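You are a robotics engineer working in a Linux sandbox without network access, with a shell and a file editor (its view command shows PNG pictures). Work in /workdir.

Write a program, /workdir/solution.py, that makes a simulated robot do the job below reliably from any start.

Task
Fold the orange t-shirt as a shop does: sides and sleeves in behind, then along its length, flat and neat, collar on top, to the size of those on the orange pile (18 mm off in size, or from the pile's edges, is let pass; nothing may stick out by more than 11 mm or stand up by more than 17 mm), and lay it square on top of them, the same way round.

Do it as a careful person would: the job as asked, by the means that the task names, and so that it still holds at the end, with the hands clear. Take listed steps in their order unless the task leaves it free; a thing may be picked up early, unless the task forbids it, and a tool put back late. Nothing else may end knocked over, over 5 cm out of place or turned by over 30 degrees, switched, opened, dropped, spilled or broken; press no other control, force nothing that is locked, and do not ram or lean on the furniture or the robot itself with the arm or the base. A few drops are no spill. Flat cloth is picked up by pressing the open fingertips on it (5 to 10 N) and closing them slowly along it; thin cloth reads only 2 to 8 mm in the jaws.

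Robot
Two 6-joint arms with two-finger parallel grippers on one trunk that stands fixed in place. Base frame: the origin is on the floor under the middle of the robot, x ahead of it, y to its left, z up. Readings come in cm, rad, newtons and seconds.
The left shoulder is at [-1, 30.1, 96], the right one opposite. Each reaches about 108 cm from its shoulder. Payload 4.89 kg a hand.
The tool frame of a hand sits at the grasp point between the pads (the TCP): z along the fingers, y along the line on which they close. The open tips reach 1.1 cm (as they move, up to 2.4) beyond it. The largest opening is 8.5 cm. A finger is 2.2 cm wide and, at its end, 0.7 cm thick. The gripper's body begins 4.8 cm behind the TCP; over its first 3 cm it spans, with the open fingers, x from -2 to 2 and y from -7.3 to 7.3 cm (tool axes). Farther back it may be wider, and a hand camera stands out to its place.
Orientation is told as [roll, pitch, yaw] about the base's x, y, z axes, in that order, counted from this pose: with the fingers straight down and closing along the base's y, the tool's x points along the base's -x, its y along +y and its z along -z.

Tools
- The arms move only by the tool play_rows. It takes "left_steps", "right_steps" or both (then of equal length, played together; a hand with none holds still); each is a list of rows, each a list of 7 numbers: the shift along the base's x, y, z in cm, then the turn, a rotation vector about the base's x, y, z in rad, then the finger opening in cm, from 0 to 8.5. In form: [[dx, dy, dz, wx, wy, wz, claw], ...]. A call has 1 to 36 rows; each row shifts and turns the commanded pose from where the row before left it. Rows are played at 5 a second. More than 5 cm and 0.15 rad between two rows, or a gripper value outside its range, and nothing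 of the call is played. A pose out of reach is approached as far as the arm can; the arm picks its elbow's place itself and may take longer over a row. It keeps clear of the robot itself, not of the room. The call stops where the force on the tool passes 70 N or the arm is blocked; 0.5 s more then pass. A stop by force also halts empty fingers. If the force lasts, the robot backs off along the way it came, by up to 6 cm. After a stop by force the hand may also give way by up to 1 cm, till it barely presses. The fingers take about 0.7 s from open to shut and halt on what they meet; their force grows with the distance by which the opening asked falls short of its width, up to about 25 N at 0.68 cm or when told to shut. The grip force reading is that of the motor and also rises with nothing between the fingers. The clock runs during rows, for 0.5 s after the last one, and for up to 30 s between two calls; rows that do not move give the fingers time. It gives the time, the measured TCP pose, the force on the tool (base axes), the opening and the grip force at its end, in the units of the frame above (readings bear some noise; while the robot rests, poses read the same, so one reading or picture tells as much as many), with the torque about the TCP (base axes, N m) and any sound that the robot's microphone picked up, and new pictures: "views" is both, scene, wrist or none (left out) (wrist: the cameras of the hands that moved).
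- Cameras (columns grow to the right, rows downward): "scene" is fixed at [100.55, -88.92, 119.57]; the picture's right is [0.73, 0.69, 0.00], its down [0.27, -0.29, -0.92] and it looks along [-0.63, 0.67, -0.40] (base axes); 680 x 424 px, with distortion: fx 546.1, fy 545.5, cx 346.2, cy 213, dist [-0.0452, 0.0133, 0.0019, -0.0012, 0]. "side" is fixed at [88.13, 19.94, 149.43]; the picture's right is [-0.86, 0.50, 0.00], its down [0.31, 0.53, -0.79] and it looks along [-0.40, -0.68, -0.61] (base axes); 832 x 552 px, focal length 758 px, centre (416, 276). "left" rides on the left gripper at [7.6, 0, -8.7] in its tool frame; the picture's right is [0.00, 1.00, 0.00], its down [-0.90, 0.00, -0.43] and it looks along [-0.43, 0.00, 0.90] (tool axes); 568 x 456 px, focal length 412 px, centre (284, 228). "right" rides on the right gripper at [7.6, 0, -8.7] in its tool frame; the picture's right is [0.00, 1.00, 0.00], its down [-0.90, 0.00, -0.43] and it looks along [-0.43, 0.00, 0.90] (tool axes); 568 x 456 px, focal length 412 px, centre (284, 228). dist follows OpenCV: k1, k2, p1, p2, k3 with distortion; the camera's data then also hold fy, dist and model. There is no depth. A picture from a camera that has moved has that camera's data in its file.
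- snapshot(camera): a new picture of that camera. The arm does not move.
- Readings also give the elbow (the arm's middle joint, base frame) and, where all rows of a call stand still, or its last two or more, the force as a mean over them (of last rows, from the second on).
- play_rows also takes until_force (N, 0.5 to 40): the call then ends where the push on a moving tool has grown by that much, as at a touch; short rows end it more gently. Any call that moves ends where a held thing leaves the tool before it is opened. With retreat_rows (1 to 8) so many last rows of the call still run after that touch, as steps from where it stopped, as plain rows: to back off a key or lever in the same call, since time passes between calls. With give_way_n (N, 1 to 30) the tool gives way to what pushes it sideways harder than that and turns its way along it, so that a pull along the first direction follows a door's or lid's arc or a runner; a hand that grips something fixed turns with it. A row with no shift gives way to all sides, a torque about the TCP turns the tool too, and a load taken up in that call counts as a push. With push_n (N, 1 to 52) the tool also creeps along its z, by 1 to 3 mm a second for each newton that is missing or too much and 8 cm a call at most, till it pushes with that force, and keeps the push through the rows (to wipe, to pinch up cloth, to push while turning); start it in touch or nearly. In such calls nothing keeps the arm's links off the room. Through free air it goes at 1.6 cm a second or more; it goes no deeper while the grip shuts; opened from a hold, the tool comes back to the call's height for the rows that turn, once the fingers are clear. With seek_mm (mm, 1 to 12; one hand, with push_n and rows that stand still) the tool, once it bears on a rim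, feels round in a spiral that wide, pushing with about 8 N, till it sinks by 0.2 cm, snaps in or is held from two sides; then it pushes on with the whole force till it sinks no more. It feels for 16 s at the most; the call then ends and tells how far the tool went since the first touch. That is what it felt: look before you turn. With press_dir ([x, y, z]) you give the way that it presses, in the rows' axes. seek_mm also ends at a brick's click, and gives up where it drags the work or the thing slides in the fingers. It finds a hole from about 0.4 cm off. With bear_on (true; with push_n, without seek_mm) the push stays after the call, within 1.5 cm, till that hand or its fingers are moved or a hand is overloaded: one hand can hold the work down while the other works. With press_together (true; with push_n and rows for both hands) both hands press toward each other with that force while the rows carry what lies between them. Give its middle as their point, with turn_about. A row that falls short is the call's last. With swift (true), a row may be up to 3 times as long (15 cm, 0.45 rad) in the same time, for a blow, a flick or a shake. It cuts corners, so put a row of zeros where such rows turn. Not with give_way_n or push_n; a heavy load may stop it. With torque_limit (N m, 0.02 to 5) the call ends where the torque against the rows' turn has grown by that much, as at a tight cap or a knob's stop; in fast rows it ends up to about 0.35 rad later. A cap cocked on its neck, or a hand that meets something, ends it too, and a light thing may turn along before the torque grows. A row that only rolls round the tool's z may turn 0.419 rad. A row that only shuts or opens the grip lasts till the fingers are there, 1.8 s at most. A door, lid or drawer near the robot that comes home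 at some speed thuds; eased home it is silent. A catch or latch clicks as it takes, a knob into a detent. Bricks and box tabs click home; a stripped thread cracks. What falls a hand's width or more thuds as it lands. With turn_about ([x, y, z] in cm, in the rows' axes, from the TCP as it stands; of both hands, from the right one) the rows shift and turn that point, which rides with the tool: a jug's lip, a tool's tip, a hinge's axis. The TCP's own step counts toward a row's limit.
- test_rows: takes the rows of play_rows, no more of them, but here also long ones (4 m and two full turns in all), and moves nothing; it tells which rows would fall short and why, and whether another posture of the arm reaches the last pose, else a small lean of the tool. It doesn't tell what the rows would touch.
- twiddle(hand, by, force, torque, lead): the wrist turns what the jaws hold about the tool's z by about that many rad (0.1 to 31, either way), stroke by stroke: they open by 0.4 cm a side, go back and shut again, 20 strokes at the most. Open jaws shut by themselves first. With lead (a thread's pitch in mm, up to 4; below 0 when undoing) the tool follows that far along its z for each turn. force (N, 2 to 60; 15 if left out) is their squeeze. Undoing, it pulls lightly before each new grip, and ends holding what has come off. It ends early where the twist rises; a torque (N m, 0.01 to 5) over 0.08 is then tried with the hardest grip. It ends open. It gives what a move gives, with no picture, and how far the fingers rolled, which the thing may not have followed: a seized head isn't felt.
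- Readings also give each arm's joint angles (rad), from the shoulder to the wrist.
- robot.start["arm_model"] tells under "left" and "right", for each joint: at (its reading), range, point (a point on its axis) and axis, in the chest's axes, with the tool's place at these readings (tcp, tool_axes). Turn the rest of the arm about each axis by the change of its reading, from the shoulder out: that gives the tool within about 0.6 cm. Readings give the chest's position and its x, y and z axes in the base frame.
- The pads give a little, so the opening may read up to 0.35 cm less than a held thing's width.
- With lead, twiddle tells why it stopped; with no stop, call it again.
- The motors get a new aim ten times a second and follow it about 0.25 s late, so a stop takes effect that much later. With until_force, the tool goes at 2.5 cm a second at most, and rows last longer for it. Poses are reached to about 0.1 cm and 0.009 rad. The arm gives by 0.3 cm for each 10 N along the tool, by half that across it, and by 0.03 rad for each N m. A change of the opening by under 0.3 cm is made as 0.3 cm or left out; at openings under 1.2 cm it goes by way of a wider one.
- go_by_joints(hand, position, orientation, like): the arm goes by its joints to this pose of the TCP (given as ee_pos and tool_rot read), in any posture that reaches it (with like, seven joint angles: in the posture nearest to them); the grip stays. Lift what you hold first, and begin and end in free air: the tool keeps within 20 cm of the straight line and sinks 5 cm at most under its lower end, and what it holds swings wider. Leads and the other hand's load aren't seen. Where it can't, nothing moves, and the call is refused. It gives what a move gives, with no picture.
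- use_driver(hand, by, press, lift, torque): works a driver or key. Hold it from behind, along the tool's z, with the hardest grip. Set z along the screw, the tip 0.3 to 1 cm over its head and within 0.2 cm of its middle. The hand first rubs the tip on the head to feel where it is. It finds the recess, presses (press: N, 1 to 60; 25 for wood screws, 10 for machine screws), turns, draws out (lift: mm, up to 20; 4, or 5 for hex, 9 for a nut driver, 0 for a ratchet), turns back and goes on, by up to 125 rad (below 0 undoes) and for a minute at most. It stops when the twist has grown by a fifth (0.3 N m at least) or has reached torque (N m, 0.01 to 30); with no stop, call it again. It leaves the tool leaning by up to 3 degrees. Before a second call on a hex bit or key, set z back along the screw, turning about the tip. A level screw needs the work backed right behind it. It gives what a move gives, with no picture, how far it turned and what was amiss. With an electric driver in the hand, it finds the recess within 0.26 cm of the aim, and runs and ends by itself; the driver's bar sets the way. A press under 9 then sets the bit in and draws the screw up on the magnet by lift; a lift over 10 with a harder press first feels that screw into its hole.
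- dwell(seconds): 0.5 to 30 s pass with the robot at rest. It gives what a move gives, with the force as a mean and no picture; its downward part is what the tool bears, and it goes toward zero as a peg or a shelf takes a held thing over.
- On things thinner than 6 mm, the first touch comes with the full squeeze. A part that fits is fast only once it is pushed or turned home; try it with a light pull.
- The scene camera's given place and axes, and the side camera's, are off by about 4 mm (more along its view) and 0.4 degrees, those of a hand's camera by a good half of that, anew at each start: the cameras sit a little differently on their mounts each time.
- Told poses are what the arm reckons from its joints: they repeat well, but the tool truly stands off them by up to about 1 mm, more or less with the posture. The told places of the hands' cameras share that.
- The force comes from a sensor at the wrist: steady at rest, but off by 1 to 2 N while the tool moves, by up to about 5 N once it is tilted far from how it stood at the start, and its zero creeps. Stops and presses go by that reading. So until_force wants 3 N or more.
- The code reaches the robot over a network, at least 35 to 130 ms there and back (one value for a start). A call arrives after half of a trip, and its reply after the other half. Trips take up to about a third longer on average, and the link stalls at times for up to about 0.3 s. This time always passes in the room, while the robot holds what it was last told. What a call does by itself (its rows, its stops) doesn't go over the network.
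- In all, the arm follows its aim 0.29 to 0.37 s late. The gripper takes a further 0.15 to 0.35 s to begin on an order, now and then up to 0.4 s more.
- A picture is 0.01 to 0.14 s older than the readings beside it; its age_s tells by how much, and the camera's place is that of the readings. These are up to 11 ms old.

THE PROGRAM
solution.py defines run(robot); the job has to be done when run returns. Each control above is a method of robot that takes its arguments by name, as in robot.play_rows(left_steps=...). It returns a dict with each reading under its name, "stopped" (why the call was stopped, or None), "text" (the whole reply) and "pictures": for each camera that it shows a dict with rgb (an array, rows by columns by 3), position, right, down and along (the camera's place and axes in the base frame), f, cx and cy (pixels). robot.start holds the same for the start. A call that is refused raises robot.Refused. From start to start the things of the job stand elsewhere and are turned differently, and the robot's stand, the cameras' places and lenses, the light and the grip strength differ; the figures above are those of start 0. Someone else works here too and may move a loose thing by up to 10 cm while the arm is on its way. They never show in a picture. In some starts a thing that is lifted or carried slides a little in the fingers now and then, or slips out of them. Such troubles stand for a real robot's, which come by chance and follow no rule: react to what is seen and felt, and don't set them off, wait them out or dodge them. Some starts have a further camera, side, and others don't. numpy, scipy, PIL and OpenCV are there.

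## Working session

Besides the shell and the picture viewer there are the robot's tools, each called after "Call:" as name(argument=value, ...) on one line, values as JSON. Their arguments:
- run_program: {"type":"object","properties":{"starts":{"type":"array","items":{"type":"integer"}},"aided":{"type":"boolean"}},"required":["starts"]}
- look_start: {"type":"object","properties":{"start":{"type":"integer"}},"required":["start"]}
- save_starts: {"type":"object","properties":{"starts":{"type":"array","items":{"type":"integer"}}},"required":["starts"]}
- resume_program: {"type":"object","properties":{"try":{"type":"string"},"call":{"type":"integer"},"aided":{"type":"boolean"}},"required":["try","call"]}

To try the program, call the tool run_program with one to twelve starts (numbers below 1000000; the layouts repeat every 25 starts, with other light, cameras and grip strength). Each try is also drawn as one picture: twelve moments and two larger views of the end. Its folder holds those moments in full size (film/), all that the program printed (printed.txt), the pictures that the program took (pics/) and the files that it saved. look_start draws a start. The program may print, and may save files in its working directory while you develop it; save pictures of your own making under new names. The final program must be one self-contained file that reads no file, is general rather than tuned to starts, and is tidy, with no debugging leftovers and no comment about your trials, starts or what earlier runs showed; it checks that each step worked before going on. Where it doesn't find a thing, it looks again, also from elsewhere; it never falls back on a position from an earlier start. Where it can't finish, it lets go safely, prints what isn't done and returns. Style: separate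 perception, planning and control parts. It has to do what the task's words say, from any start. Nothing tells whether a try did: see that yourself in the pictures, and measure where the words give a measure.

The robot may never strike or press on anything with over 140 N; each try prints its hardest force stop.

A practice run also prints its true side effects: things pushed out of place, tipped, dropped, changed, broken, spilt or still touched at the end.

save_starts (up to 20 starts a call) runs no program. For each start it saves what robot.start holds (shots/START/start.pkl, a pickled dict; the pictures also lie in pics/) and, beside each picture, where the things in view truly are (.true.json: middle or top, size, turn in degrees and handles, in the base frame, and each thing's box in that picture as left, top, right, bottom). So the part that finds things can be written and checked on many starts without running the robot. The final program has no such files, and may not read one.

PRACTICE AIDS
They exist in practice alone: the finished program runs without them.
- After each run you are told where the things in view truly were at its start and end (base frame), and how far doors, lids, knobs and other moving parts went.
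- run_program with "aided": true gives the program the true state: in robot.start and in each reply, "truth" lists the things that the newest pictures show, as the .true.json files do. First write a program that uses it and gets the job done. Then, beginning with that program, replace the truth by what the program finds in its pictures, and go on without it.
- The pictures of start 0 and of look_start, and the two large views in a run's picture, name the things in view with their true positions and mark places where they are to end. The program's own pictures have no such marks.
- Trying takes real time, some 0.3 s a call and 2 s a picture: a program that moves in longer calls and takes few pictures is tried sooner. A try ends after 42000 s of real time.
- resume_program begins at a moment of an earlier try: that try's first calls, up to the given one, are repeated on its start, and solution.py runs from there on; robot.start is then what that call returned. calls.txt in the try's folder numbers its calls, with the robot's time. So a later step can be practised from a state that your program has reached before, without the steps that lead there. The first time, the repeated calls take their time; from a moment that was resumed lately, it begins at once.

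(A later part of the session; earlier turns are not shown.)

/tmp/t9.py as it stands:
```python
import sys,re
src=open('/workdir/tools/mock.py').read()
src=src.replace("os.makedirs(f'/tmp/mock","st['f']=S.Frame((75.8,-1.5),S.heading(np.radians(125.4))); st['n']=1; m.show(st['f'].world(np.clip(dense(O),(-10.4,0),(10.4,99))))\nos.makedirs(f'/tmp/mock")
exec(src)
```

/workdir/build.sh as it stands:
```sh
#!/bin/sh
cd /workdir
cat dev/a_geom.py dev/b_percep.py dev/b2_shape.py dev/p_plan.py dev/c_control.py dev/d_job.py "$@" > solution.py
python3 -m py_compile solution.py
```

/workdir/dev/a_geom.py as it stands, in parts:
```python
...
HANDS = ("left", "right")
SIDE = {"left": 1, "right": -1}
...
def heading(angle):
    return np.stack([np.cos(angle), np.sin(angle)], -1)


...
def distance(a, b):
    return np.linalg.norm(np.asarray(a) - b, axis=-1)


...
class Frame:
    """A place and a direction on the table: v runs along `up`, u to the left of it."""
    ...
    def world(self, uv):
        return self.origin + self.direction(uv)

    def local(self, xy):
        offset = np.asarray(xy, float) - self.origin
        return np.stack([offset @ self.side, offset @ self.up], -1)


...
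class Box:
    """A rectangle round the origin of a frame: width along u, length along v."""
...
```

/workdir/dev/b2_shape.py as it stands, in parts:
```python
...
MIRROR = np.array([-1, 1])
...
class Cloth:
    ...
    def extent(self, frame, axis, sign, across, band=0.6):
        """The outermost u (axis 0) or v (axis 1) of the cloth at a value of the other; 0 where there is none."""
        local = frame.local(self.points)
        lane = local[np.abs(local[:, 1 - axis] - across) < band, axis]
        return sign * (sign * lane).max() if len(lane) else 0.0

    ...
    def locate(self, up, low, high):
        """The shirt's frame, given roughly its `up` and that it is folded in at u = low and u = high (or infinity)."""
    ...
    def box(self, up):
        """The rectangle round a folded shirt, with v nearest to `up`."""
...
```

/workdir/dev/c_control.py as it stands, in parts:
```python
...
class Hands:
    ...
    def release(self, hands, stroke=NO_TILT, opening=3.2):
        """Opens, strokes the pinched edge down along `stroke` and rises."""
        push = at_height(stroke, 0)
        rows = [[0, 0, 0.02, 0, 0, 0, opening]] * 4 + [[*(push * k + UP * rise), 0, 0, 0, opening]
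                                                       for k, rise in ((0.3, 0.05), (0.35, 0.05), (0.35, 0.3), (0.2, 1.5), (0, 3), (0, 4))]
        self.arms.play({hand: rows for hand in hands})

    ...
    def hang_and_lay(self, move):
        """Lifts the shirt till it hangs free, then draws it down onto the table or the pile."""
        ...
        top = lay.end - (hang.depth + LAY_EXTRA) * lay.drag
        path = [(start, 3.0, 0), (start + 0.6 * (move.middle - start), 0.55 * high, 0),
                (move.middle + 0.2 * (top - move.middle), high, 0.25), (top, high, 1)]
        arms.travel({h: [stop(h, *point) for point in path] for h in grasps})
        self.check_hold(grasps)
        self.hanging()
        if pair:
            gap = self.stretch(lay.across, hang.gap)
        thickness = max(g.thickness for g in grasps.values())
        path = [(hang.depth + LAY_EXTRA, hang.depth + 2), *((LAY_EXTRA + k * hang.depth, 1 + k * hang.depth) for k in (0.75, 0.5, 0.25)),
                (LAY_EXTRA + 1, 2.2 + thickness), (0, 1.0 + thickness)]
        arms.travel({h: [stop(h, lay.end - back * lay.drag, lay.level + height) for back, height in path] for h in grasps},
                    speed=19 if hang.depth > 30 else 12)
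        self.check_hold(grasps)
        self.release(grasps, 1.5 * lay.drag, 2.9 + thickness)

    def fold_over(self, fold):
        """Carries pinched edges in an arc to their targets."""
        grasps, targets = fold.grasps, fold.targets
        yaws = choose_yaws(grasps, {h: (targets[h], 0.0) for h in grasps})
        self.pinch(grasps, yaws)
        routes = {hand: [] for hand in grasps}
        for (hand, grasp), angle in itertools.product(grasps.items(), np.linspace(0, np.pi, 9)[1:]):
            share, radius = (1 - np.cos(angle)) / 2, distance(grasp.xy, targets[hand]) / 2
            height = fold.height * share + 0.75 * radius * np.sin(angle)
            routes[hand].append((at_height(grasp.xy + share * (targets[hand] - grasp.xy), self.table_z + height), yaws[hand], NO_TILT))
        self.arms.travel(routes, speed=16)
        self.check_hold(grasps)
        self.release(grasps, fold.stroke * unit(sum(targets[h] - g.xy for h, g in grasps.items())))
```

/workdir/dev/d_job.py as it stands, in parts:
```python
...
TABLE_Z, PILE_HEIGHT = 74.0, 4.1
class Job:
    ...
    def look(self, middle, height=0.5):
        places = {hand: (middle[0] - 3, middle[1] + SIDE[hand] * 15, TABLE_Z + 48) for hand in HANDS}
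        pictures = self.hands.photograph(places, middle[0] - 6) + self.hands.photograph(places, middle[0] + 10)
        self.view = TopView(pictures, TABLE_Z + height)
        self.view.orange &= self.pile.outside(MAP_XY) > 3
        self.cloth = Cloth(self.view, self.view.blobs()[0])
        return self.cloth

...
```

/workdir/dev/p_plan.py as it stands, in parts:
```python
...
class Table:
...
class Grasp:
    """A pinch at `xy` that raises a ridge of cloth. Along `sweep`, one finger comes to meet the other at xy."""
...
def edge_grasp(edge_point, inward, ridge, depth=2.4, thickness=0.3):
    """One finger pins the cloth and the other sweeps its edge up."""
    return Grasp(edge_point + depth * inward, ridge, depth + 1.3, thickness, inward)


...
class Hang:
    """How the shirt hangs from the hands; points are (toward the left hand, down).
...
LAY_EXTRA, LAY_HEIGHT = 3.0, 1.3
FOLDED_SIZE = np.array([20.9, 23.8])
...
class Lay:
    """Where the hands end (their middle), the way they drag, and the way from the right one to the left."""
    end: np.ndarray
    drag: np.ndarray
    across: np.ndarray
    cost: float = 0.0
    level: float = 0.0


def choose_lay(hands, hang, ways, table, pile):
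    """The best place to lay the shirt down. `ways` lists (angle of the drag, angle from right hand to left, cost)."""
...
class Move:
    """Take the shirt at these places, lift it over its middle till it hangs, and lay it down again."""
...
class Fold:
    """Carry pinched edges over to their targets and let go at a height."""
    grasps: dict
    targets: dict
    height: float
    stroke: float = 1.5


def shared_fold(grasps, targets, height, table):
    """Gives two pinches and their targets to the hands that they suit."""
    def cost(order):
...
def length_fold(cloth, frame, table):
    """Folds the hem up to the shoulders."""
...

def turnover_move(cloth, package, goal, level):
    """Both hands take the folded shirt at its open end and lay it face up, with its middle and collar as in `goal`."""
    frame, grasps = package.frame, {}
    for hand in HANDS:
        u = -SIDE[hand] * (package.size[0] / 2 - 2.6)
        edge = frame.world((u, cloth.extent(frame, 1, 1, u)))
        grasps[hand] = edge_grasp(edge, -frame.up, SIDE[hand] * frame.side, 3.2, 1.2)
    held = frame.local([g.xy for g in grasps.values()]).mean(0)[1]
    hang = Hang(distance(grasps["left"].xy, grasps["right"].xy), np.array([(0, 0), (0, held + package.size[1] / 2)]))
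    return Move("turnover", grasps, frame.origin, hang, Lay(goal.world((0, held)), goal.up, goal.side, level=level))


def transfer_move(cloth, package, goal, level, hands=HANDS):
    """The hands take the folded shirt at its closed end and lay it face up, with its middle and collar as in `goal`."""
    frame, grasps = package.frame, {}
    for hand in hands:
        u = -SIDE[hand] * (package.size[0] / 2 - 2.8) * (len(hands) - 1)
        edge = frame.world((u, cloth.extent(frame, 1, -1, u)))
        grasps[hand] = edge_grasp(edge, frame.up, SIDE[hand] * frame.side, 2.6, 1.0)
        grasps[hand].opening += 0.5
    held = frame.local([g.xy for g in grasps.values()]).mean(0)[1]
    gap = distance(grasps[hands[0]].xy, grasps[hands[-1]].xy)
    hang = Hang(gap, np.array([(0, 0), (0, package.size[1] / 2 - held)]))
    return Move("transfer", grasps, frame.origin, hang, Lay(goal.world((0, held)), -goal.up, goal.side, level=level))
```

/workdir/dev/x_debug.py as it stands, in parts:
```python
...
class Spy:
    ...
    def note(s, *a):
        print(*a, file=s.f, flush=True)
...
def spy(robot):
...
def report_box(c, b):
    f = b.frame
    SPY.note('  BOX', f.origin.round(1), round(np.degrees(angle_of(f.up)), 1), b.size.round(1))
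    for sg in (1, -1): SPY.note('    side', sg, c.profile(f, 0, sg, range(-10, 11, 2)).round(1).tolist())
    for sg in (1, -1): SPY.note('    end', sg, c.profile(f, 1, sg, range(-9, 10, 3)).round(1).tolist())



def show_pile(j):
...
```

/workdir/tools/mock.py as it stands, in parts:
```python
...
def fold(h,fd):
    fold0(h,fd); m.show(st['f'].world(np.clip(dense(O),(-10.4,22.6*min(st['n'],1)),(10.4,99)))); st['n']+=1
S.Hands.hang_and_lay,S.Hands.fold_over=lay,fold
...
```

```bash
cd /workdir; for r in 014 015; do head -1 runs/${r}_start26/log.txt; awk '/truth 2/{p=1} p' runs/${r}_start26/log.txt | grep -v snap | cut -c1-330; done; python3 tools/endview.py runs/014_start26 runs/015_start26
```

```text
cwd /workdir/runs/014_start26 4411 Sun Jan  3 07:40:46 2027
  truth 2 fold {'own_corners': [[52.2, 38.3, 74.8], [44.2, 33.2, 74.5], [58.0, 30.6, 75.2], [50.5, 26.1, 75.1]], 'neck': [49.4, 36.8, 74.2], 'top_z': 78.0, 'lies_open': 0.28, 'corners': [[40.7, 29.8, 76.6], [53.4, 12.3, 75.1], [70.7, 24.6, 75.2], [57.9, 42.0, 78.0]]}
  LOOK 2 fold flat 0.509 creased 0.636 area 489 face_up None 
  BOX [55.  27.9] 125.3 [21.1 24.6]
    side 1 [10.5, 10.5, 10.4, 10.5, 10.7, 10.6, 10.6, 10.6, 10.6, 10.7, 10.8]
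    side -1 [-10.7, -10.7, -10.6, -10.5, -10.4, -10.5, -10.6, -10.7, -10.7, -10.6, -10.2]
    end 1 [10.7, 11.7, 10.7, 10.6, 11.2, 12.0, 10.3]
    end -1 [-12.0, -12.0, -12.1, -12.2, -12.2, -12.2, -12.2]
variants ['friction', 'scoop']
MOVE turnover end [ 64.1 -36.7] drag [ 0.93 -0.37] cost 0.0
#18 [142s] t=282.9 n=23   L[58.2,38.8,77.3] [-0.02,-0.17,-2.53] F[0.2,-0.1,1.2] o3.85 g0.0 R[42.5,30.2,77.1] [-0.11,-0.16,0.63] F[-0.6,-0.8,-0.2] o5.2 g0.0
#19 [155s] t=284.2 n=3 {'push_n': 10.0}  L[58.1,38.8,77.1] [-0.02,-0.16,-2.53] F[1.7,-0.4,5.9] o3.85 g0.7 R[42.6,30.3,76.4] [-0.1,-0.16,0.63] F[-5.2,-2.2,11.3] o5.33 g2.6
#20 [185s] t=286.3 n=7   L[58.9,37.8,77.2] [-0.02,-0.16,-2.53] F[-0.8,1.3,8.1] o0.36 g8.4 R[43.6,29.1,76.8] [-0.32,-0.16,0.65] F[-2.4,1.9,8.6] o0.73 g19.5
#21 [245s] t=291.3 n=21   L[47.8,-20.8,100.3] [0.0,-0.17,-1.95] F[0.1,-0.3,-0.4] o0.29 g6.1 R[41.2,-37.1,100.0] [0.0,-0.17,1.19] F[0.2,0.6,-1.0] o0.65 g17.7
hanging {'name': 'orange t-shirt', 'centre': [43.4, -31.6, 86.7], 'corners': [[42.1, -20.0, 90.8], [35.0, -38.2, 81.3], [49.3, -40.9, 82.0], [47.2, -16.7, 90.7]], 'top_z': 100.7, 'own_corners': [[47.2, -16.7, 90.7], [40.5, -34.5, 98.6], [38.4, -29.3, 86.6], [43.5, -33.5, 90.0]], 'lies_open': 0.16, 'neck': [38.1, -37.1, 91.1]}
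#23 [293s] t=294.9 n=14   L[67.3,-28.0,82.4] [0.09,-0.21,-1.96] F[-1.4,-1.1,0.8] o0.29 g6.2 R[60.8,-45.0,82.5] [0.0,-0.16,1.2] F[-1.3,1.4,0.8] o0.65 g18.0
#24 [325s] t=298.1 n=10   L[69.0,-28.8,91.4] [0.09,-0.21,-1.96] F[-0.2,-0.9,-0.2] o3.93 g0.1 R[62.5,-45.7,91.5] [-0.0,-0.16,1.2] F[-0.1,-0.4,-0.8] o3.95 g0.0
#25 [332s] t=303.3 n=22   L[43.9,49.9,118.4] [-0.0,0.0,-0.0] F[-0.6,-1.7,-0.1] o3.87 g0.1
#26 [334s] t=306.4 n=11   R[57.5,-34.5,116.2] [-0.0,0.33,0.0] F[0.9,-0.7,0.0] o8.48 g0.1
  truth 3 placed {'own_corners': [[62.3, -22.9, 77.1], [66.2, -42.7, 80.2], [55.4, -32.2, 82.4], [54.8, -39.6, 81.3]], 'neck': [53.8, -45.2, 81.1], 'top_z': 84.2, 'lies_open': 0.29, 'corners': [[43.5, -43.2, 79.0], [65.9, -47.5, 78.8], [67.4, -25.4, 78.1], [43.0, -30.3, 81.1]]}
  BOX [ 58.7 -34.5] -21.8 [20.8 23.4]
    side 1 [9.0, 9.4, 9.7, 9.7, 11.3, 11.6, 12.0, 11.6, 10.8, 9.8, 8.4]
    side -1 [-13.9, -13.9, -13.1, -12.7, -12.6, -12.3, -11.8, -11.5, -10.4, -10.2, -10.0]
    end 1 [11.0, 10.7, 10.8, 10.6, 10.9, 11.0, 9.6]
    end -1 [-13.8, -16.0, -17.0, -15.9, -13.9, -10.8, -10.4]
  true corners in pile frame [[-13.7, -10.9], [-9.4, 11.5], [11.7, 4.7], [-1.9, -16.2]] neck [-11.8  -0.6] 81.1 top 84.2
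cwd /workdir/runs/015_start26 4435 Sun Jan  3 07:46:49 2027
  truth 2 fold {'own_corners': [[52.6, 37.9, 75.0], [44.6, 33.4, 74.6], [58.2, 30.4, 75.1], [50.6, 26.0, 75.1]], 'neck': [49.8, 36.8, 74.2], 'top_z': 78.3, 'lies_open': 0.28, 'corners': [[40.9, 30.1, 76.8], [53.7, 11.9, 76.1], [70.5, 24.8, 76.3], [58.9, 41.6, 74.7]]}
  LOOK 2 fold flat 0.509 creased 0.638 area 493 face_up None 
  BOX [55.3 27.6] 123.9 [21.2 25. ]
    side 1 [10.4, 10.3, 10.4, 10.5, 10.5, 10.6, 10.6, 10.6, 10.8, 11.0, 11.0]
    side -1 [-10.7, -10.7, -10.6, -10.5, -10.4, -10.4, -10.6, -10.7, -10.8, -10.7, -10.3]
    end 1 [10.7, 12.1, 11.0, 10.9, 11.4, 12.4, 10.5]
    end -1 [-11.6, -11.7, -12.0, -12.2, -12.4, -12.4, -12.5]
variants ['scoop', 'friction']
MOVE turnover end [ 64.2 -36.7] drag [ 0.93 -0.37] cost 0.0
#19 [142s] t=284.2 n=24   L[57.4,40.4,77.0] [0.11,-0.16,-2.55] F[-0.4,-0.6,1.3] o5.2 g0.3 R[44.0,28.5,77.3] [0.01,-0.16,0.59] F[-0.5,-0.3,1.3] o3.8 g0.4
#20 [156s] t=285.6 n=3 {'push_n': 10.0}  L[57.4,40.3,76.5] [0.11,-0.16,-2.55] F[-0.2,-0.1,4.6] o5.25 g0.5 R[44.0,28.6,77.0] [0.01,-0.16,0.59] F[-0.6,-0.6,8.0] o3.85 g0.8
#21 [171s] t=286.9 n=3 {'push_n': 10.0}  L[57.4,40.3,76.5] [0.11,-0.16,-2.55] F[0.6,0.1,9.3] o5.28 g1.5 R[44.0,28.6,77.0] [0.01,-0.16,0.59] F[-0.6,-0.7,8.9] o3.85 g0.9
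#22 [207s] t=289.1 n=7   L[58.3,39.0,76.9] [0.33,-0.16,-2.57] F[-1.8,0.9,9.7] o0.81 g18.4 R[44.8,27.6,77.2] [0.02,-0.17,0.59] F[-1.5,1.9,8.9] o0.83 g20.9
#23 [274s] t=294.0 n=21   L[47.5,-20.7,100.4] [-0.01,-0.17,-1.95] F[0.1,-1.1,-0.5] o0.65 g13.8 R[41.1,-37.1,100.4] [-0.0,-0.16,1.19] F[0.6,0.8,-0.3] o0.73 g18.4
hanging {'name': 'orange t-shirt', 'centre': [44.6, -29.5, 89.4], 'corners': [[39.1, -38.2, 97.0], [43.1, -40.8, 81.8], [50.6, -21.2, 80.8], [46.6, -19.1, 94.2]], 'top_z': 101.3, 'own_corners': [[44.5, -25.0, 99.7], [40.1, -33.3, 97.5], [46.0, -25.7, 90.2], [42.7, -33.9, 90.7]], 'lies_open': 0.08, 'neck': [42.5, -27.0, 97.5]}
#25 [324s] t=297.6 n=14   L[67.4,-28.1,82.5] [0.09,-0.21,-1.96] F[-2.1,-1.7,1.1] o0.65 g14.5 R[60.9,-45.0,82.5] [0.0,-0.16,1.19] F[-0.7,0.5,2.8] o0.73 g18.7
#26 [359s] t=300.8 n=10   L[69.1,-28.8,91.4] [0.1,-0.21,-1.96] F[-0.7,-0.7,-0.2] o3.95 g0.1 R[62.6,-45.7,91.5] [-0.0,-0.16,1.19] F[0.1,-0.1,0.2] o3.93 g0.0
#27 [365s] t=305.9 n=22   L[44.1,49.9,118.4] [-0.0,0.0,0.0] F[-0.7,-0.4,0.3] o3.95 g0.1
#28 [367s] t=309.0 n=11   R[57.5,-34.6,116.3] [-0.0,0.33,-0.0] F[1.3,-0.3,0.0] o8.53 g0.1
  truth 3 placed {'own_corners': [[69.0, -35.1, 79.8], [64.0, -42.5, 81.0], [58.2, -31.2, 79.6], [56.1, -38.8, 79.3]], 'neck': [66.8, -37.5, 78.9], 'top_z': 82.7, 'lies_open': 0.3, 'corners': [[44.4, -41.6, 79.0], [67.4, -46.9, 79.8], [73.3, -29.7, 79.3], [50.8, -21.1, 78.4]]}
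  BOX [ 58.7 -34.5] -21.8 [20.8 23.4]
    side 1 [9.5, 9.8, 10.0, 10.1, 10.2, 10.4, 10.5, 10.5, 10.6, 10.3, 10.2]
    side -1 [-11.9, -11.7, -11.4, -11.2, -11.1, -11.1, -11.0, -10.8, -10.7, -10.5, -10.2]
    end 1 [12.3, 12.7, 12.7, 12.6, 12.5, 12.2, 11.8]
    end -1 [-11.6, -11.8, -9.4, -7.5, -9.9, -12.6, -12.5]
  true corners in pile frame [[-11.9, -10.7], [-8.3, 12.7], [9.9, 11.8], [9.5, -12.3]] neck [0.2 8.6] 78.9 top 82.7
```

View /workdir/view/m.jpg

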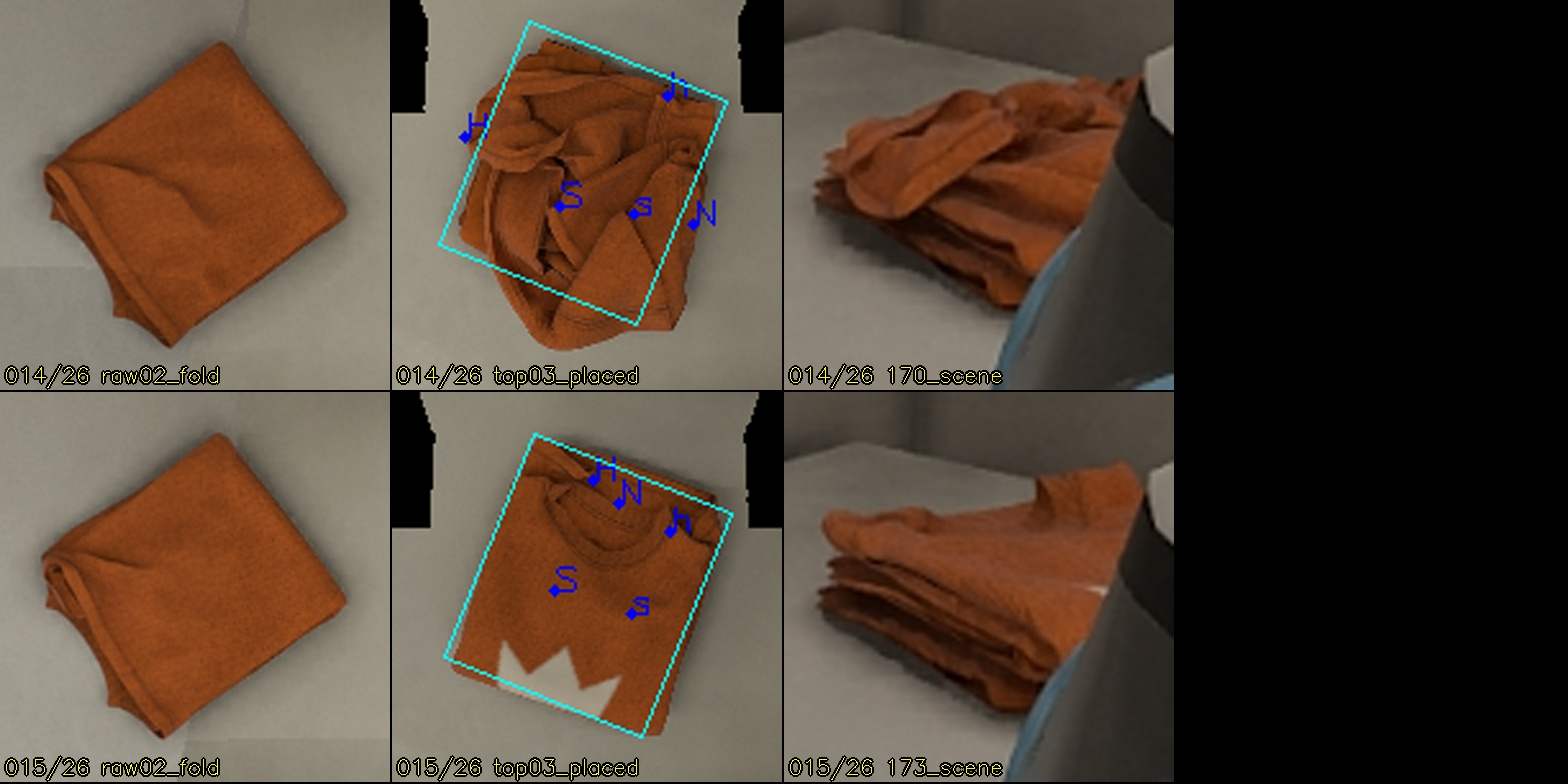

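```bash
cd /workdir && python3 - <<'E'
p='dev/p_plan.py'; s=open(p).read()
s=s.replace("    level: float = 0.0\n","    level: float = 0.0\n    height: float = LAY_HEIGHT\n    stroke: float = 1.5\n")
s=s.replace("    stroke: float = 1.5\n\n\ndef shared_fold","    stroke: float = 1.5\n    arc: float = 0.75\n\n\ndef shared_fold")
a=s.index("def turnover_move"); b=s.index("def transfer_move")
s=s[:a]+'''def collar_fold(cloth, frame, table):
    """Folds the shoulders down to the hem."""
    grasps = []
    for sign in (1, -1):
        u = cloth.extent(frame, 0, sign, 40) - sign * 1.9
        grasps.append(edge_grasp(frame.world((u, cloth.extent(frame, 1, 1, u, 0.3))), -frame.up, frame.side, 3.0, 0.7))
    top = frame.local([g.xy for g in grasps]).mean(0)[1] + 3.0
    targets = [frame.world((0, top + 1.1) - frame.local(g.xy) * MIRROR) for g in grasps]
    fold = shared_fold(grasps, targets, 2.0, table)
    fold.stroke, fold.arc = 4.0, 0.42
    return fold


def turnover_move(cloth, package, goal, level, turn_over=True):
    """Both hands take the folded shirt at its open end and lay it face up, with its middle and collar as in `goal`."""
    frame, grasps = package.frame, {}
    for hand in HANDS:
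        sign = SIDE[hand] * (-1 if turn_over else 1)
        u = sign * (package.size[0] / 2 - 2.0)
        grasps[hand] = Grasp(frame.world((u, cloth.extent(frame, 1, 1, u, 0.4) - 3.4)), -sign * frame.side, 4.5, 1.0, -frame.up, 0.45)
    held = frame.local([g.xy for g in grasps.values()]).mean(0)[1]
    hang = Hang(distance(grasps["left"].xy, grasps["right"].xy), np.array([(0, 0), (0, held + package.size[1] / 2)]))
    lay = Lay(goal.world((0, held)), goal.up, goal.side, level=level, height=2.6, stroke=5.0 if turn_over else 3.0)
    return Move("turnover", grasps, frame.origin, hang, lay)


'''+s[b:]
open(p,'w').write(s)
p='dev/c_control.py'; s=open(p).read()
s=s.replace("(LAY_EXTRA + 1, 2.2 + thickness), (0, 1.0 + thickness)]","(LAY_EXTRA + 1, lay.height + 1.2), (0, lay.height)]")
s=s.replace("self.release(grasps, 1.5 * lay.drag, 2.9 + thickness)","self.release(grasps, lay.stroke * lay.drag)")
s=s.replace("        thickness = max(g.thickness for g in grasps.values())\n","")
s=s.replace("fold.height * share + 0.75 * radius * np.sin(angle)","fold.height * share + fold.arc * radius * np.sin(angle)")
open(p,'w').write(s)
E
cat > dev/e9.py <<'E'


def run(robot):
    global CLOSING_STEPS
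    import os
    j = Job(spy(robot)); note = SPY.note
    variant = int(os.path.basename(os.getcwd()).split('_')[0].replace('m', os.environ.get('V', '0'))) % 2
    note('variant', variant)
    j.table = Table(74.0, 25.75, 96.75, 64.5); j.pile = Box(Frame((58.72, -34.51), heading(np.radians(-21.8))), np.array([20.84, 23.44]))
    j.hands.rest = {'left': np.array([44., 50]), 'right': np.array([44., -40])}
    SPY.step = 'strip'
    j.look(np.array([62., 17.6]), 0.8)
    half = FOLDED_SIZE[0] / 2
    frame = j.locate(heading(np.radians(125.4)), -half, half)
    try:
        if variant == 0:
            fold = length_fold(j.cloth, frame, j.table); fold.stroke = 3.5
        else:
            fold = collar_fold(j.cloth, frame, j.table)
        j.hands.fold_over(fold)
        j.look(frame.world((0, 12 if variant else 35)), 1.2)
        package = j.cloth.box(-frame.up if variant else frame.up)
        report_box(j.cloth, package)
        CLOSING_STEPS = 3
        j.hands.hang_and_lay(turnover_move(j.cloth, package, j.pile.frame, PILE_HEIGHT, not variant))
        show_pile(j)
    except Mishap as m:
        print('gave up', m)
E
./build.sh dev/x_debug.py dev/e9.py && sed -i "s/m.show(st\['f'\].world(np.clip(dense(O),(-10.4,22.6\*min(st\['n'\],1)),(10.4,99))))/m.show(st['f'].world(np.clip(dense(O),(-10.4,22.6*min(st['n'],1)),(10.4,99))*((1,-1) if fd.arc<.5 else 1)+((0,45) if fd.arc<.5 else 0)))/" tools/mock.py; V=0 python3 /tmp/t9.py 1;  V=1 python3 /tmp/t9.py 1; grep -v snap /tmp/mock/m_start1/log.txt | cut -c1-220 | tail -28
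```

```text
ok 1 51 2
ok 1 50 2
FOLD {'left': (array([58.7, 37.4]), array([80.5,  6.7])), 'right': (array([44.8, 27.4]), array([66.5, -3.1]))}
#7 [1s] t=8.6 n=23   L[57.7,39.4,76.8] [0.0,-0.16,-2.52] F[0,0,np.int64(6)] o4.3 g0 R[43.3,29.0,76.8] [0.0,-0.16,0.62] F[0,0,np.int64(6)] o4.3 g0
#8 [1s] t=9.8 n=3 {'push_n': 6.0}  L[57.7,39.4,76.8] [0.0,-0.16,-2.52] F[0,0,np.int64(6)] o4.3 g0 R[43.3,29.0,76.8] [0.0,-0.16,0.62] F[0,0,np.int64(6)] o4.3 g0
#9 [1s] t=11.2 n=4   L[58.8,38.0,77.1] [0.0,-0.16,-2.52] F[0,0,np.int64(6)] o0.3 g40 R[44.3,27.5,77.1] [0.0,-0.16,0.62] F[0,0,np.int64(6)] o0.3 g40
#10 [1s] t=14.8 n=15   L[80.8,7.0,78.4] [-0.0,-0.16,-2.52] F[0,0,np.int64(6)] o0.3 g40 R[66.1,-3.3,78.4] [-0.0,-0.16,0.62] F[0,0,np.int64(6)] o0.3 g40
#11 [1s] t=17.4 n=10   L[83.6,3.1,87.3] [-0.0,-0.16,-2.52] F[0,0,np.int64(0)] o3.2 g0 R[68.9,-7.2,87.3] [-0.0,-0.16,0.62] F[0,0,np.int64(0)] o3.2 g0
#12 [1s] t=22.4 n=22   L[62.7,23.2,123.4] [-0.0,0.36,0.0] F[0,0,np.int64(0)] o8.5 g0 R[58.5,-6.8,122.7] [0.0,0.29,0.0] F[0,0,np.int64(0)] o8.5 g0
#15 [1s] t=23.6 n=3   L[66.3,23.2,124.4] [-0.0,0.17,-0.0] F[0,0,np.int64(0)] o8.5 g0 R[63.1,-6.8,123.8] [0.0,0.12,-0.0] F[0,0,np.int64(0)] o8.5 g0
  LOOK 2 fold flat 0.494 creased 0.632 area 480 face_up None 
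  BOX [69.5  7.2] -54.7 [21. 24.]
    side 1 [10.4, 10.5, 10.6, 10.5, 10.5, 10.5, 10.5, 10.5, 10.5, 10.5, 9.5]
    side -1 [-10.3, -10.6, -10.6, -10.5, -10.5, -10.5, -10.5, -10.4, -10.5, -10.4, -10.2]
    end 1 [10.1, 12.0, 11.6, 10.8, 11.5, 11.7, 9.9]
    end -1 [-11.9, -11.8, -11.8, -11.8, -12.0, -11.9, -11.9]
MOVE turnover end [ 65. -37.] drag [ 0.93 -0.37] cost 0.0
#18 [2s] t=28.8 n=23   L[82.0,4.9,77.0] [-0.1,-0.17,-2.52] F[0,0,np.int64(6)] o4.5 g0 R[67.7,-5.6,77.0] [0.1,-0.17,0.61] F[0,0,np.int64(6)] o4.5 g0
#19 [2s] t=30.0 n=3 {'push_n': 10.0}  L[82.0,4.9,77.0] [-0.1,-0.17,-2.52] F[0,0,np.int64(6)] o4.5 g0 R[67.7,-5.6,77.0] [0.1,-0.17,0.61] F[0,0,np.int64(6)] o4.5 g0
#20 [2s] t=31.6 n=5   L[81.3,6.0,77.2] [-0.3,-0.16,-2.5] F[0,0,np.int64(6)] o0.3 g40 R[67.0,-4.5,77.2] [0.31,-0.16,0.59] F[0,0,np.int64(6)] o0.3 g40
#21 [2s] t=35.6 n=17   L[48.0,-20.9,101.2] [0.0,-0.17,-1.95] F[0,0,np.int64(0)] o0.3 g40 R[41.6,-37.0,101.2] [-0.0,-0.17,1.19] F[0,0,np.int64(0)] o0.3 g40
#23 [2s] t=39.0 n=14   L[68.1,-28.6,83.0] [0.09,-0.21,-1.96] F[0,0,np.int64(0)] o0.3 g40 R[61.7,-45.3,83.1] [-0.0,-0.16,1.19] F[0,0,np.int64(0)] o0.3 g40
#24 [2s] t=41.6 n=10   L[71.5,-29.9,92.0] [0.09,-0.21,-1.96] F[0,0,np.int64(0)] o3.2 g0 R[65.0,-46.6,92.0] [-0.0,-0.16,1.19] F[0,0,np.int64(0)] o3.2 g0
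#25 [2s] t=46.8 n=23   L[44.0,50.0,118.4] [0.0,-0.0,0.0] F[0,0,np.int64(0)] o3.2 g0
#26 [2s] t=49.6 n=11   R[57.5,-34.5,116.3] [-0.0,0.33,-0.0] F[0,0,np.int64(0)] o8.5 g0
  BOX [ 58.7 -34.5] -21.8 [20.8 23.4]
    side 1 [10.1, 10.1, 10.0, 10.0, 10.0, 10.0, 10.0, 10.0, 10.0, 10.0, 10.0]
    side -1 [-10.1, -10.1, -10.1, -10.1, -10.1, -10.1, -10.1, -10.1, -10.1, -10.1, -9.9]
    end 1 [11.3, 11.3, 11.1, 11.2, 11.2, 11.2, 11.2]
    end -1 [-13.5, -13.6, -13.6, -13.6, -13.5, -13.5, -13.5]
```

Call:
resume_program(try="011_start26", call=111, aided=true)

```text
start 26: the program ran to its end; ended at 308 s after 28 calls; force stops 0; side effects: none; picture: runs/016_start26/film.png
truly, at the start (base frame, cm): orange t-shirt middle [61.3, 6.3, 77.5], its own corners (two of the hem, then the upper outer ends) [[53.9, 9.4, 74.2], [61.6, 8.5, 74.1], [59.4, -3.6, 74.1], [58.1, 15.2, 74.3]], the middle of its top edge [68.2, -1.8, 74.2], 17% lying open; folded orange t-shirt middle [59.0, -34.4, 77.1], turned -112.0 degrees; folded orange t-shirt middle [60.0, -34.1, 75.0], turned -115.0 degrees
truly, at the end (base frame, cm): orange t-shirt middle [57.2, -33.1, 78.9], its own corners (two of the hem, then the upper outer ends) [[69.0, -34.4, 79.7], [66.3, -43.7, 79.6], [59.5, -30.7, 79.5], [55.5, -37.5, 79.4]], the middle of its top edge [66.8, -36.8, 78.7], 29% lying open; folded orange t-shirt middle [61.6, -35.6, 77.1], turned -114.0 degrees; folded orange t-shirt middle [61.3, -34.6, 75.0], turned -116.0 degrees
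```

Call:
resume_program(try="011_start26", call=111, aided=true)

```text
start 26: the program ran to its end; ended at 307 s after 28 calls; force stops 0; side effects: none; picture: runs/017_start26/film.png
truly, at the start (base frame, cm): orange t-shirt middle [61.3, 6.3, 77.5], its own corners (two of the hem, then the upper outer ends) [[53.9, 9.4, 74.2], [61.6, 8.5, 74.1], [59.4, -3.6, 74.1], [58.1, 15.2, 74.3]], the middle of its top edge [68.2, -1.8, 74.2], 17% lying open; folded orange t-shirt middle [59.0, -34.4, 77.1], turned -112.0 degrees; folded orange t-shirt middle [60.0, -34.1, 75.0], turned -115.0 degrees
truly, at the end (base frame, cm): orange t-shirt middle [53.4, -25.4, 77.1], its own corners (two of the hem, then the upper outer ends) [[70.5, -34.3, 80.2], [67.6, -44.0, 79.5], [51.8, -16.8, 75.4], [43.1, -20.3, 75.0]], the middle of its top edge [44.5, -9.4, 74.2], 45% lying open; folded orange t-shirt middle [59.0, -34.4, 77.1], turned -112.0 degrees; folded orange t-shirt middle [60.0, -34.1, 75.0], turned -115.0 degrees
```

```bash
cd /workdir; for r in 016 017; do head -1 runs/${r}_start26/log.txt; awk '/^FOLD/{p=1} p' runs/${r}_start26/log.txt | grep -v 'snap\|o8\.[45]' | cut -c1-300; done; python3 tools/endview.py runs/016_start26 runs/017_start26
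```

```text
variant 0
FOLD {'left': (array([81.3,  5.1]), array([57.5, 38.6])), 'right': (array([67.5, -4.1]), array([44.3, 28.6]))}
#7 [12s] t=259.8 n=23   L[82.8,3.6,76.9] [-0.01,-0.17,-2.52] F[0.3,-0.9,0.7] o3.87 g0.1 R[68.3,-5.9,76.9] [-0.0,-0.17,0.62] F[-0.5,-0.6,0.3] o3.95 g0.1
#8 [24s] t=261.1 n=3 {'push_n': 6.0}  L[82.7,3.6,76.7] [-0.01,-0.17,-2.52] F[0.5,-0.8,3.7] o3.87 g0.8 R[68.4,-5.8,76.6] [-0.0,-0.18,0.62] F[-2.1,-1.6,4.6] o3.95 g0.6
#9 [39s] t=262.6 n=4   L[81.8,4.8,76.9] [-0.01,-0.17,-2.52] F[0.6,-1.3,4.0] o0.36 g26.7 R[67.5,-4.6,76.9] [-0.01,-0.18,0.62] F[0.0,-1.4,4.6] o0.47 g27.6
#10 [87s] t=267.2 n=19   L[57.7,39.0,78.5] [0.0,-0.17,-2.52] F[0.4,-0.5,1.2] o0.36 g27.2 R[43.9,28.4,78.4] [0.01,-0.18,0.62] F[-0.1,-0.5,1.5] o0.47 g26.9
#11 [112s] t=270.5 n=10   L[55.2,42.4,87.4] [0.0,-0.17,-2.52] F[0.3,0.0,-0.1] o3.17 g0.1 R[41.5,31.8,87.2] [0.01,-0.17,0.62] F[-0.4,-1.0,-0.3] o3.2 g0.0
  truth 2 fold {'own_corners': [[52.6, 38.2, 75.0], [44.6, 33.4, 74.6], [58.0, 30.6, 75.0], [50.6, 26.0, 75.1]], 'neck': [49.5, 36.8, 74.2], 'top_z': 77.9, 'lies_open': 0.28, 'corners': [[40.7, 30.0, 76.3], [53.4, 12.2, 74.9], [70.8, 24.4, 75.0], [58.7, 41.7, 74.9]]}
  LOOK 2 fold flat 0.507 creased 0.639 area 492 face_up None 
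  BOX [55.2 27.7] 124.2 [21.2 24.5]
    side 1 [10.4, 10.3, 10.4, 10.5, 10.5, 10.6, 10.6, 10.6, 10.7, 10.9, 10.9]
    side -1 [-10.8, -10.7, -10.6, -10.5, -10.5, -10.5, -10.7, -10.7, -10.8, -10.6, -10.2]
    end 1 [10.6, 12.1, 11.1, 10.8, 11.3, 12.3, 10.4]
    end -1 [-11.7, -11.9, -12.1, -12.2, -12.2, -12.3, -12.3]
MOVE turnover end [ 65.3 -37.2] drag [ 0.93 -0.37] cost 0.0
#18 [124s] t=283.4 n=24   L[57.1,40.6,76.9] [0.1,-0.17,-2.55] F[-0.2,0.2,1.2] o4.52 g0.6 R[42.4,30.6,77.0] [-0.1,-0.16,0.61] F[-0.1,-0.3,1.2] o4.52 g0.8
#19 [137s] t=284.7 n=3 {'push_n': 10.0}  L[57.1,40.6,76.7] [0.1,-0.16,-2.55] F[0.4,-0.1,6.3] o4.55 g1.3 R[42.5,30.5,76.6] [-0.1,-0.16,0.61] F[-1.0,0.1,6.3] o4.55 g1.2
#20 [181s] t=287.2 n=5   L[57.8,39.6,77.0] [0.3,-0.16,-2.57] F[-2.1,0.9,7.8] o0.57 g17.2 R[43.2,29.4,76.9] [-0.31,-0.16,0.63] F[-1.4,-1.4,8.5] o0.44 g22.8
#21 [243s] t=292.4 n=22   L[47.7,-20.8,101.6] [-0.0,-0.17,-1.95] F[-0.5,-0.6,-0.8] o0.52 g16.7 R[41.3,-37.0,101.5] [0.01,-0.17,1.19] F[1.1,-0.2,0.2] o0.39 g22.8
#23 [287s] t=296.0 n=14   L[68.5,-28.5,83.0] [0.13,-0.23,-1.97] F[-1.6,-1.6,0.3] o0.52 g16.4 R[62.0,-45.5,83.1] [-0.0,-0.16,1.19] F[-0.1,0.6,-0.6] o0.39 g22.0
#24 [310s] t=298.6 n=10   L[71.7,-29.7,83.3] [0.14,-0.23,-1.97] F[-1.1,-1.1,0.6] o3.2 g0.0 R[66.6,-47.3,83.6] [-0.0,-0.16,1.19] F[0.0,0.0,0.0] o3.2 g0.0 left hand out of reach, approached as far as the arm can: row 7 (row 7: joint 3 at its end (1 is at the shoulder); short by 1.4 cm and 0.0 rad)
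#25 [314s] t=304.1 n=24   L[44.0,50.0,118.4] [-0.0,0.0,0.0] F[-0.2,-0.7,0.6] o3.2 g0.1
  truth 3 placed {'own_corners': [[69.0, -34.4, 79.7], [66.3, -43.7, 79.6], [59.5, -30.7, 79.5], [55.5, -37.5, 79.4]], 'neck': [66.8, -36.8, 78.7], 'top_z': 81.2, 'lies_open': 0.29, 'corners': [[44.5, -39.1, 77.0], [65.0, -48.6, 78.5], [73.9, -29.5, 79.1], [53.0, -19.5, 76.7]]}
  BOX [ 58.7 -34.5] -21.8 [20.8 23.4]
    side 1 [11.6, 11.6, 11.6, 11.7, 11.7, 11.7, 11.7, 11.5, 11.4, 11.2, 10.7]
    side -1 [-9.5, -9.8, -9.8, -10.0, -10.1, -10.2, -10.4, -10.4, -10.6, -10.7, -10.9]
    end 1 [12.3, 13.0, 13.0, 13.3, 13.7, 13.7, 11.8]
    end -1 [-11.7, -11.8, -11.5, -9.4, -9.2, -9.4, -11.3]
  true corners in pile frame [[-9.5, -11.5], [-10.8, 11.1], [10.3, 12.2], [11.8, -10.9]] neck [0.9 8.4] 78.7 top 81.2
variant 1
FOLD {'left': (array([57.7, 39. ]), array([80.5,  6.9])), 'right': (array([43.5, 29.2]), array([66.5, -3.2]))}
#7 [12s] t=259.5 n=23   L[56.7,40.8,76.9] [0.0,-0.16,-2.52] F[0.2,-0.3,0.1] o4.37 g0.1 R[42.0,30.8,76.8] [0.0,-0.16,0.62] F[-0.1,-0.9,1.6] o4.37 g0.1
#8 [21s] t=260.9 n=3 {'push_n': 6.0}  L[56.7,40.8,76.6] [0.01,-0.16,-2.53] F[0.7,0.0,6.8] o4.39 g0.4 R[42.0,30.9,76.7] [-0.0,-0.16,0.62] F[-0.6,-0.6,4.6] o4.37 g0.3
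#9 [35s] t=262.4 n=4   L[57.7,39.4,76.9] [0.0,-0.16,-2.52] F[-0.9,1.0,6.8] o0.31 g27.5 R[43.0,29.4,76.9] [-0.0,-0.16,0.62] F[-0.4,0.6,3.7] o0.21 g26.8
#10 [76s] t=266.3 n=16   L[80.7,7.1,78.2] [-0.0,-0.16,-2.52] F[-0.8,-0.3,2.7] o0.29 g27.0 R[66.3,-3.5,78.2] [0.0,-0.16,0.62] F[-0.4,0.4,1.4] o0.21 g26.6
#11 [102s] t=269.7 n=10   L[83.5,3.2,87.0] [-0.0,-0.16,-2.52] F[0.6,-0.3,-1.2] o3.2 g0.1 R[69.0,-7.4,87.1] [0.0,-0.16,0.62] F[-0.1,-0.7,0.3] o3.2 g0.0
  truth 2 fold {'own_corners': [[79.1, 0.5, 75.3], [71.9, -5.3, 75.1], [72.9, 9.9, 75.3], [66.0, 4.5, 75.3]], 'neck': [75.1, 0.5, 74.6], 'top_z': 77.3, 'lies_open': 0.3, 'corners': [[54.8, 10.9, 74.6], [67.6, -8.7, 74.2], [85.7, 2.4, 74.3], [72.7, 22.5, 75.6]]}
  LOOK 2 fold flat 0.483 creased 0.605 area 476 face_up None 
  BOX [69.9  7. ] -55.8 [21.8 24.5]
    side 1 [11.0, 10.7, 10.8, 10.8, 10.9, 11.0, 11.1, 11.0, 10.8, 10.6, 10.5]
    side -1 [-10.6, -10.7, -10.8, -10.9, -10.9, -10.9, -11.0, -10.9, -11.0, -11.0, -10.9]
    end 1 [11.5, 11.7, 11.8, 12.0, 12.1, 12.2, 12.3]
    end -1 [-12.2, -12.2, -8.7, -7.3, -8.9, -12.0, -11.9]
MOVE turnover end [ 66.6 -37.7] drag [ 0.93 -0.37] cost 0.0
#18 [114s] t=282.6 n=24   L[83.8,2.8,76.9] [-0.06,-0.13,-2.54] F[0.2,-1.7,0.9] o4.52 g0.1 R[68.3,-7.0,76.9] [0.1,-0.16,0.59] F[-0.5,-0.4,0.4] o4.52 g0.1
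#19 [125s] t=284.0 n=3 {'push_n': 10.0}  L[83.7,2.8,76.5] [-0.07,-0.12,-2.54] F[1.4,-0.1,7.0] o4.55 g0.2 R[68.3,-6.9,76.5] [0.09,-0.15,0.58] F[-2.9,-5.1,12.8] o4.63 g2.8
#20 [154s] t=286.7 n=5   L[82.9,3.9,76.7] [-0.22,-0.13,-2.53] F[0.1,0.2,7.4] o0.44 g26.4 R[67.6,-5.8,76.7] [0.3,-0.16,0.57] F[1.7,-2.2,12.3] o0.68 g21.8
#21 [206s] t=291.1 n=18   L[47.9,-20.5,102.9] [-0.0,-0.15,-1.95] F[0.1,-0.7,-0.8] o0.44 g27.1 R[41.2,-37.1,102.7] [0.0,-0.16,1.18] F[0.1,0.7,-0.3] o0.52 g17.7
#23 [260s] t=294.9 n=15   L[69.7,-28.7,82.9] [0.18,-0.25,-1.97] F[-1.6,-1.6,0.0] o0.44 g26.5 R[63.2,-46.3,83.0] [-0.0,-0.14,1.19] F[-0.7,1.4,0.0] o0.52 g18.0
#24 [285s] t=297.8 n=10   L[73.0,-29.9,84.9] [0.19,-0.25,-1.97] F[-1.6,-1.3,-0.1] o3.25 g0.1 R[66.5,-47.7,88.0] [-0.0,-0.14,1.19] F[0.1,-0.2,-0.9] o3.25 g0.0 left hand out of reach, approached as far as the arm can: row 9 (row 9: joint 3 at its end (1 is at the shoulder); short by 3.0 cm and 0.0 rad
#25 [288s] t=303.4 n=24   L[44.0,50.0,118.4] [0.0,0.0,0.0] F[-0.5,-1.1,-0.8] o3.25 g0.0
  truth 3 placed {'own_corners': [[70.5, -34.3, 80.2], [67.6, -44.0, 79.5], [51.8, -16.8, 75.4], [43.1, -20.3, 75.0]], 'neck': [44.5, -9.4, 74.2], 'top_z': 82.6, 'lies_open': 0.45, 'corners': [[35.3, -14.8, 75.1], [64.8, -48.8, 79.4], [74.1, -29.4, 79.3], [49.0, -5.3, 74.2]]}
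  BOX [ 58.7 -34.5] -21.8 [20.8 23.4]
    side 1 [19.0, 16.9, 14.1, 12.2, 11.7, 11.5, 11.3, 11.3, 11.2, 11.2, 11.1]
    side -1 [-8.8, -8.9, -9.4, -9.6, -9.8, -10.0, -10.0, -10.0, -10.1, -10.9, -11.2]
    end 1 [11.3, 11.7, 11.3, 11.5, 11.8, 11.8, 12.2]
    end -1 [-10.6, -11.2, -12.4, -16.3, -21.6, -25.1, -27.2]
  true corners in pile frame [[9.6, -29.1], [-11.0, 11.0], [10.5, 12.4], [23.5, -19.9]] neck [ 18.  -22.5] 74.2 top 82.6
```

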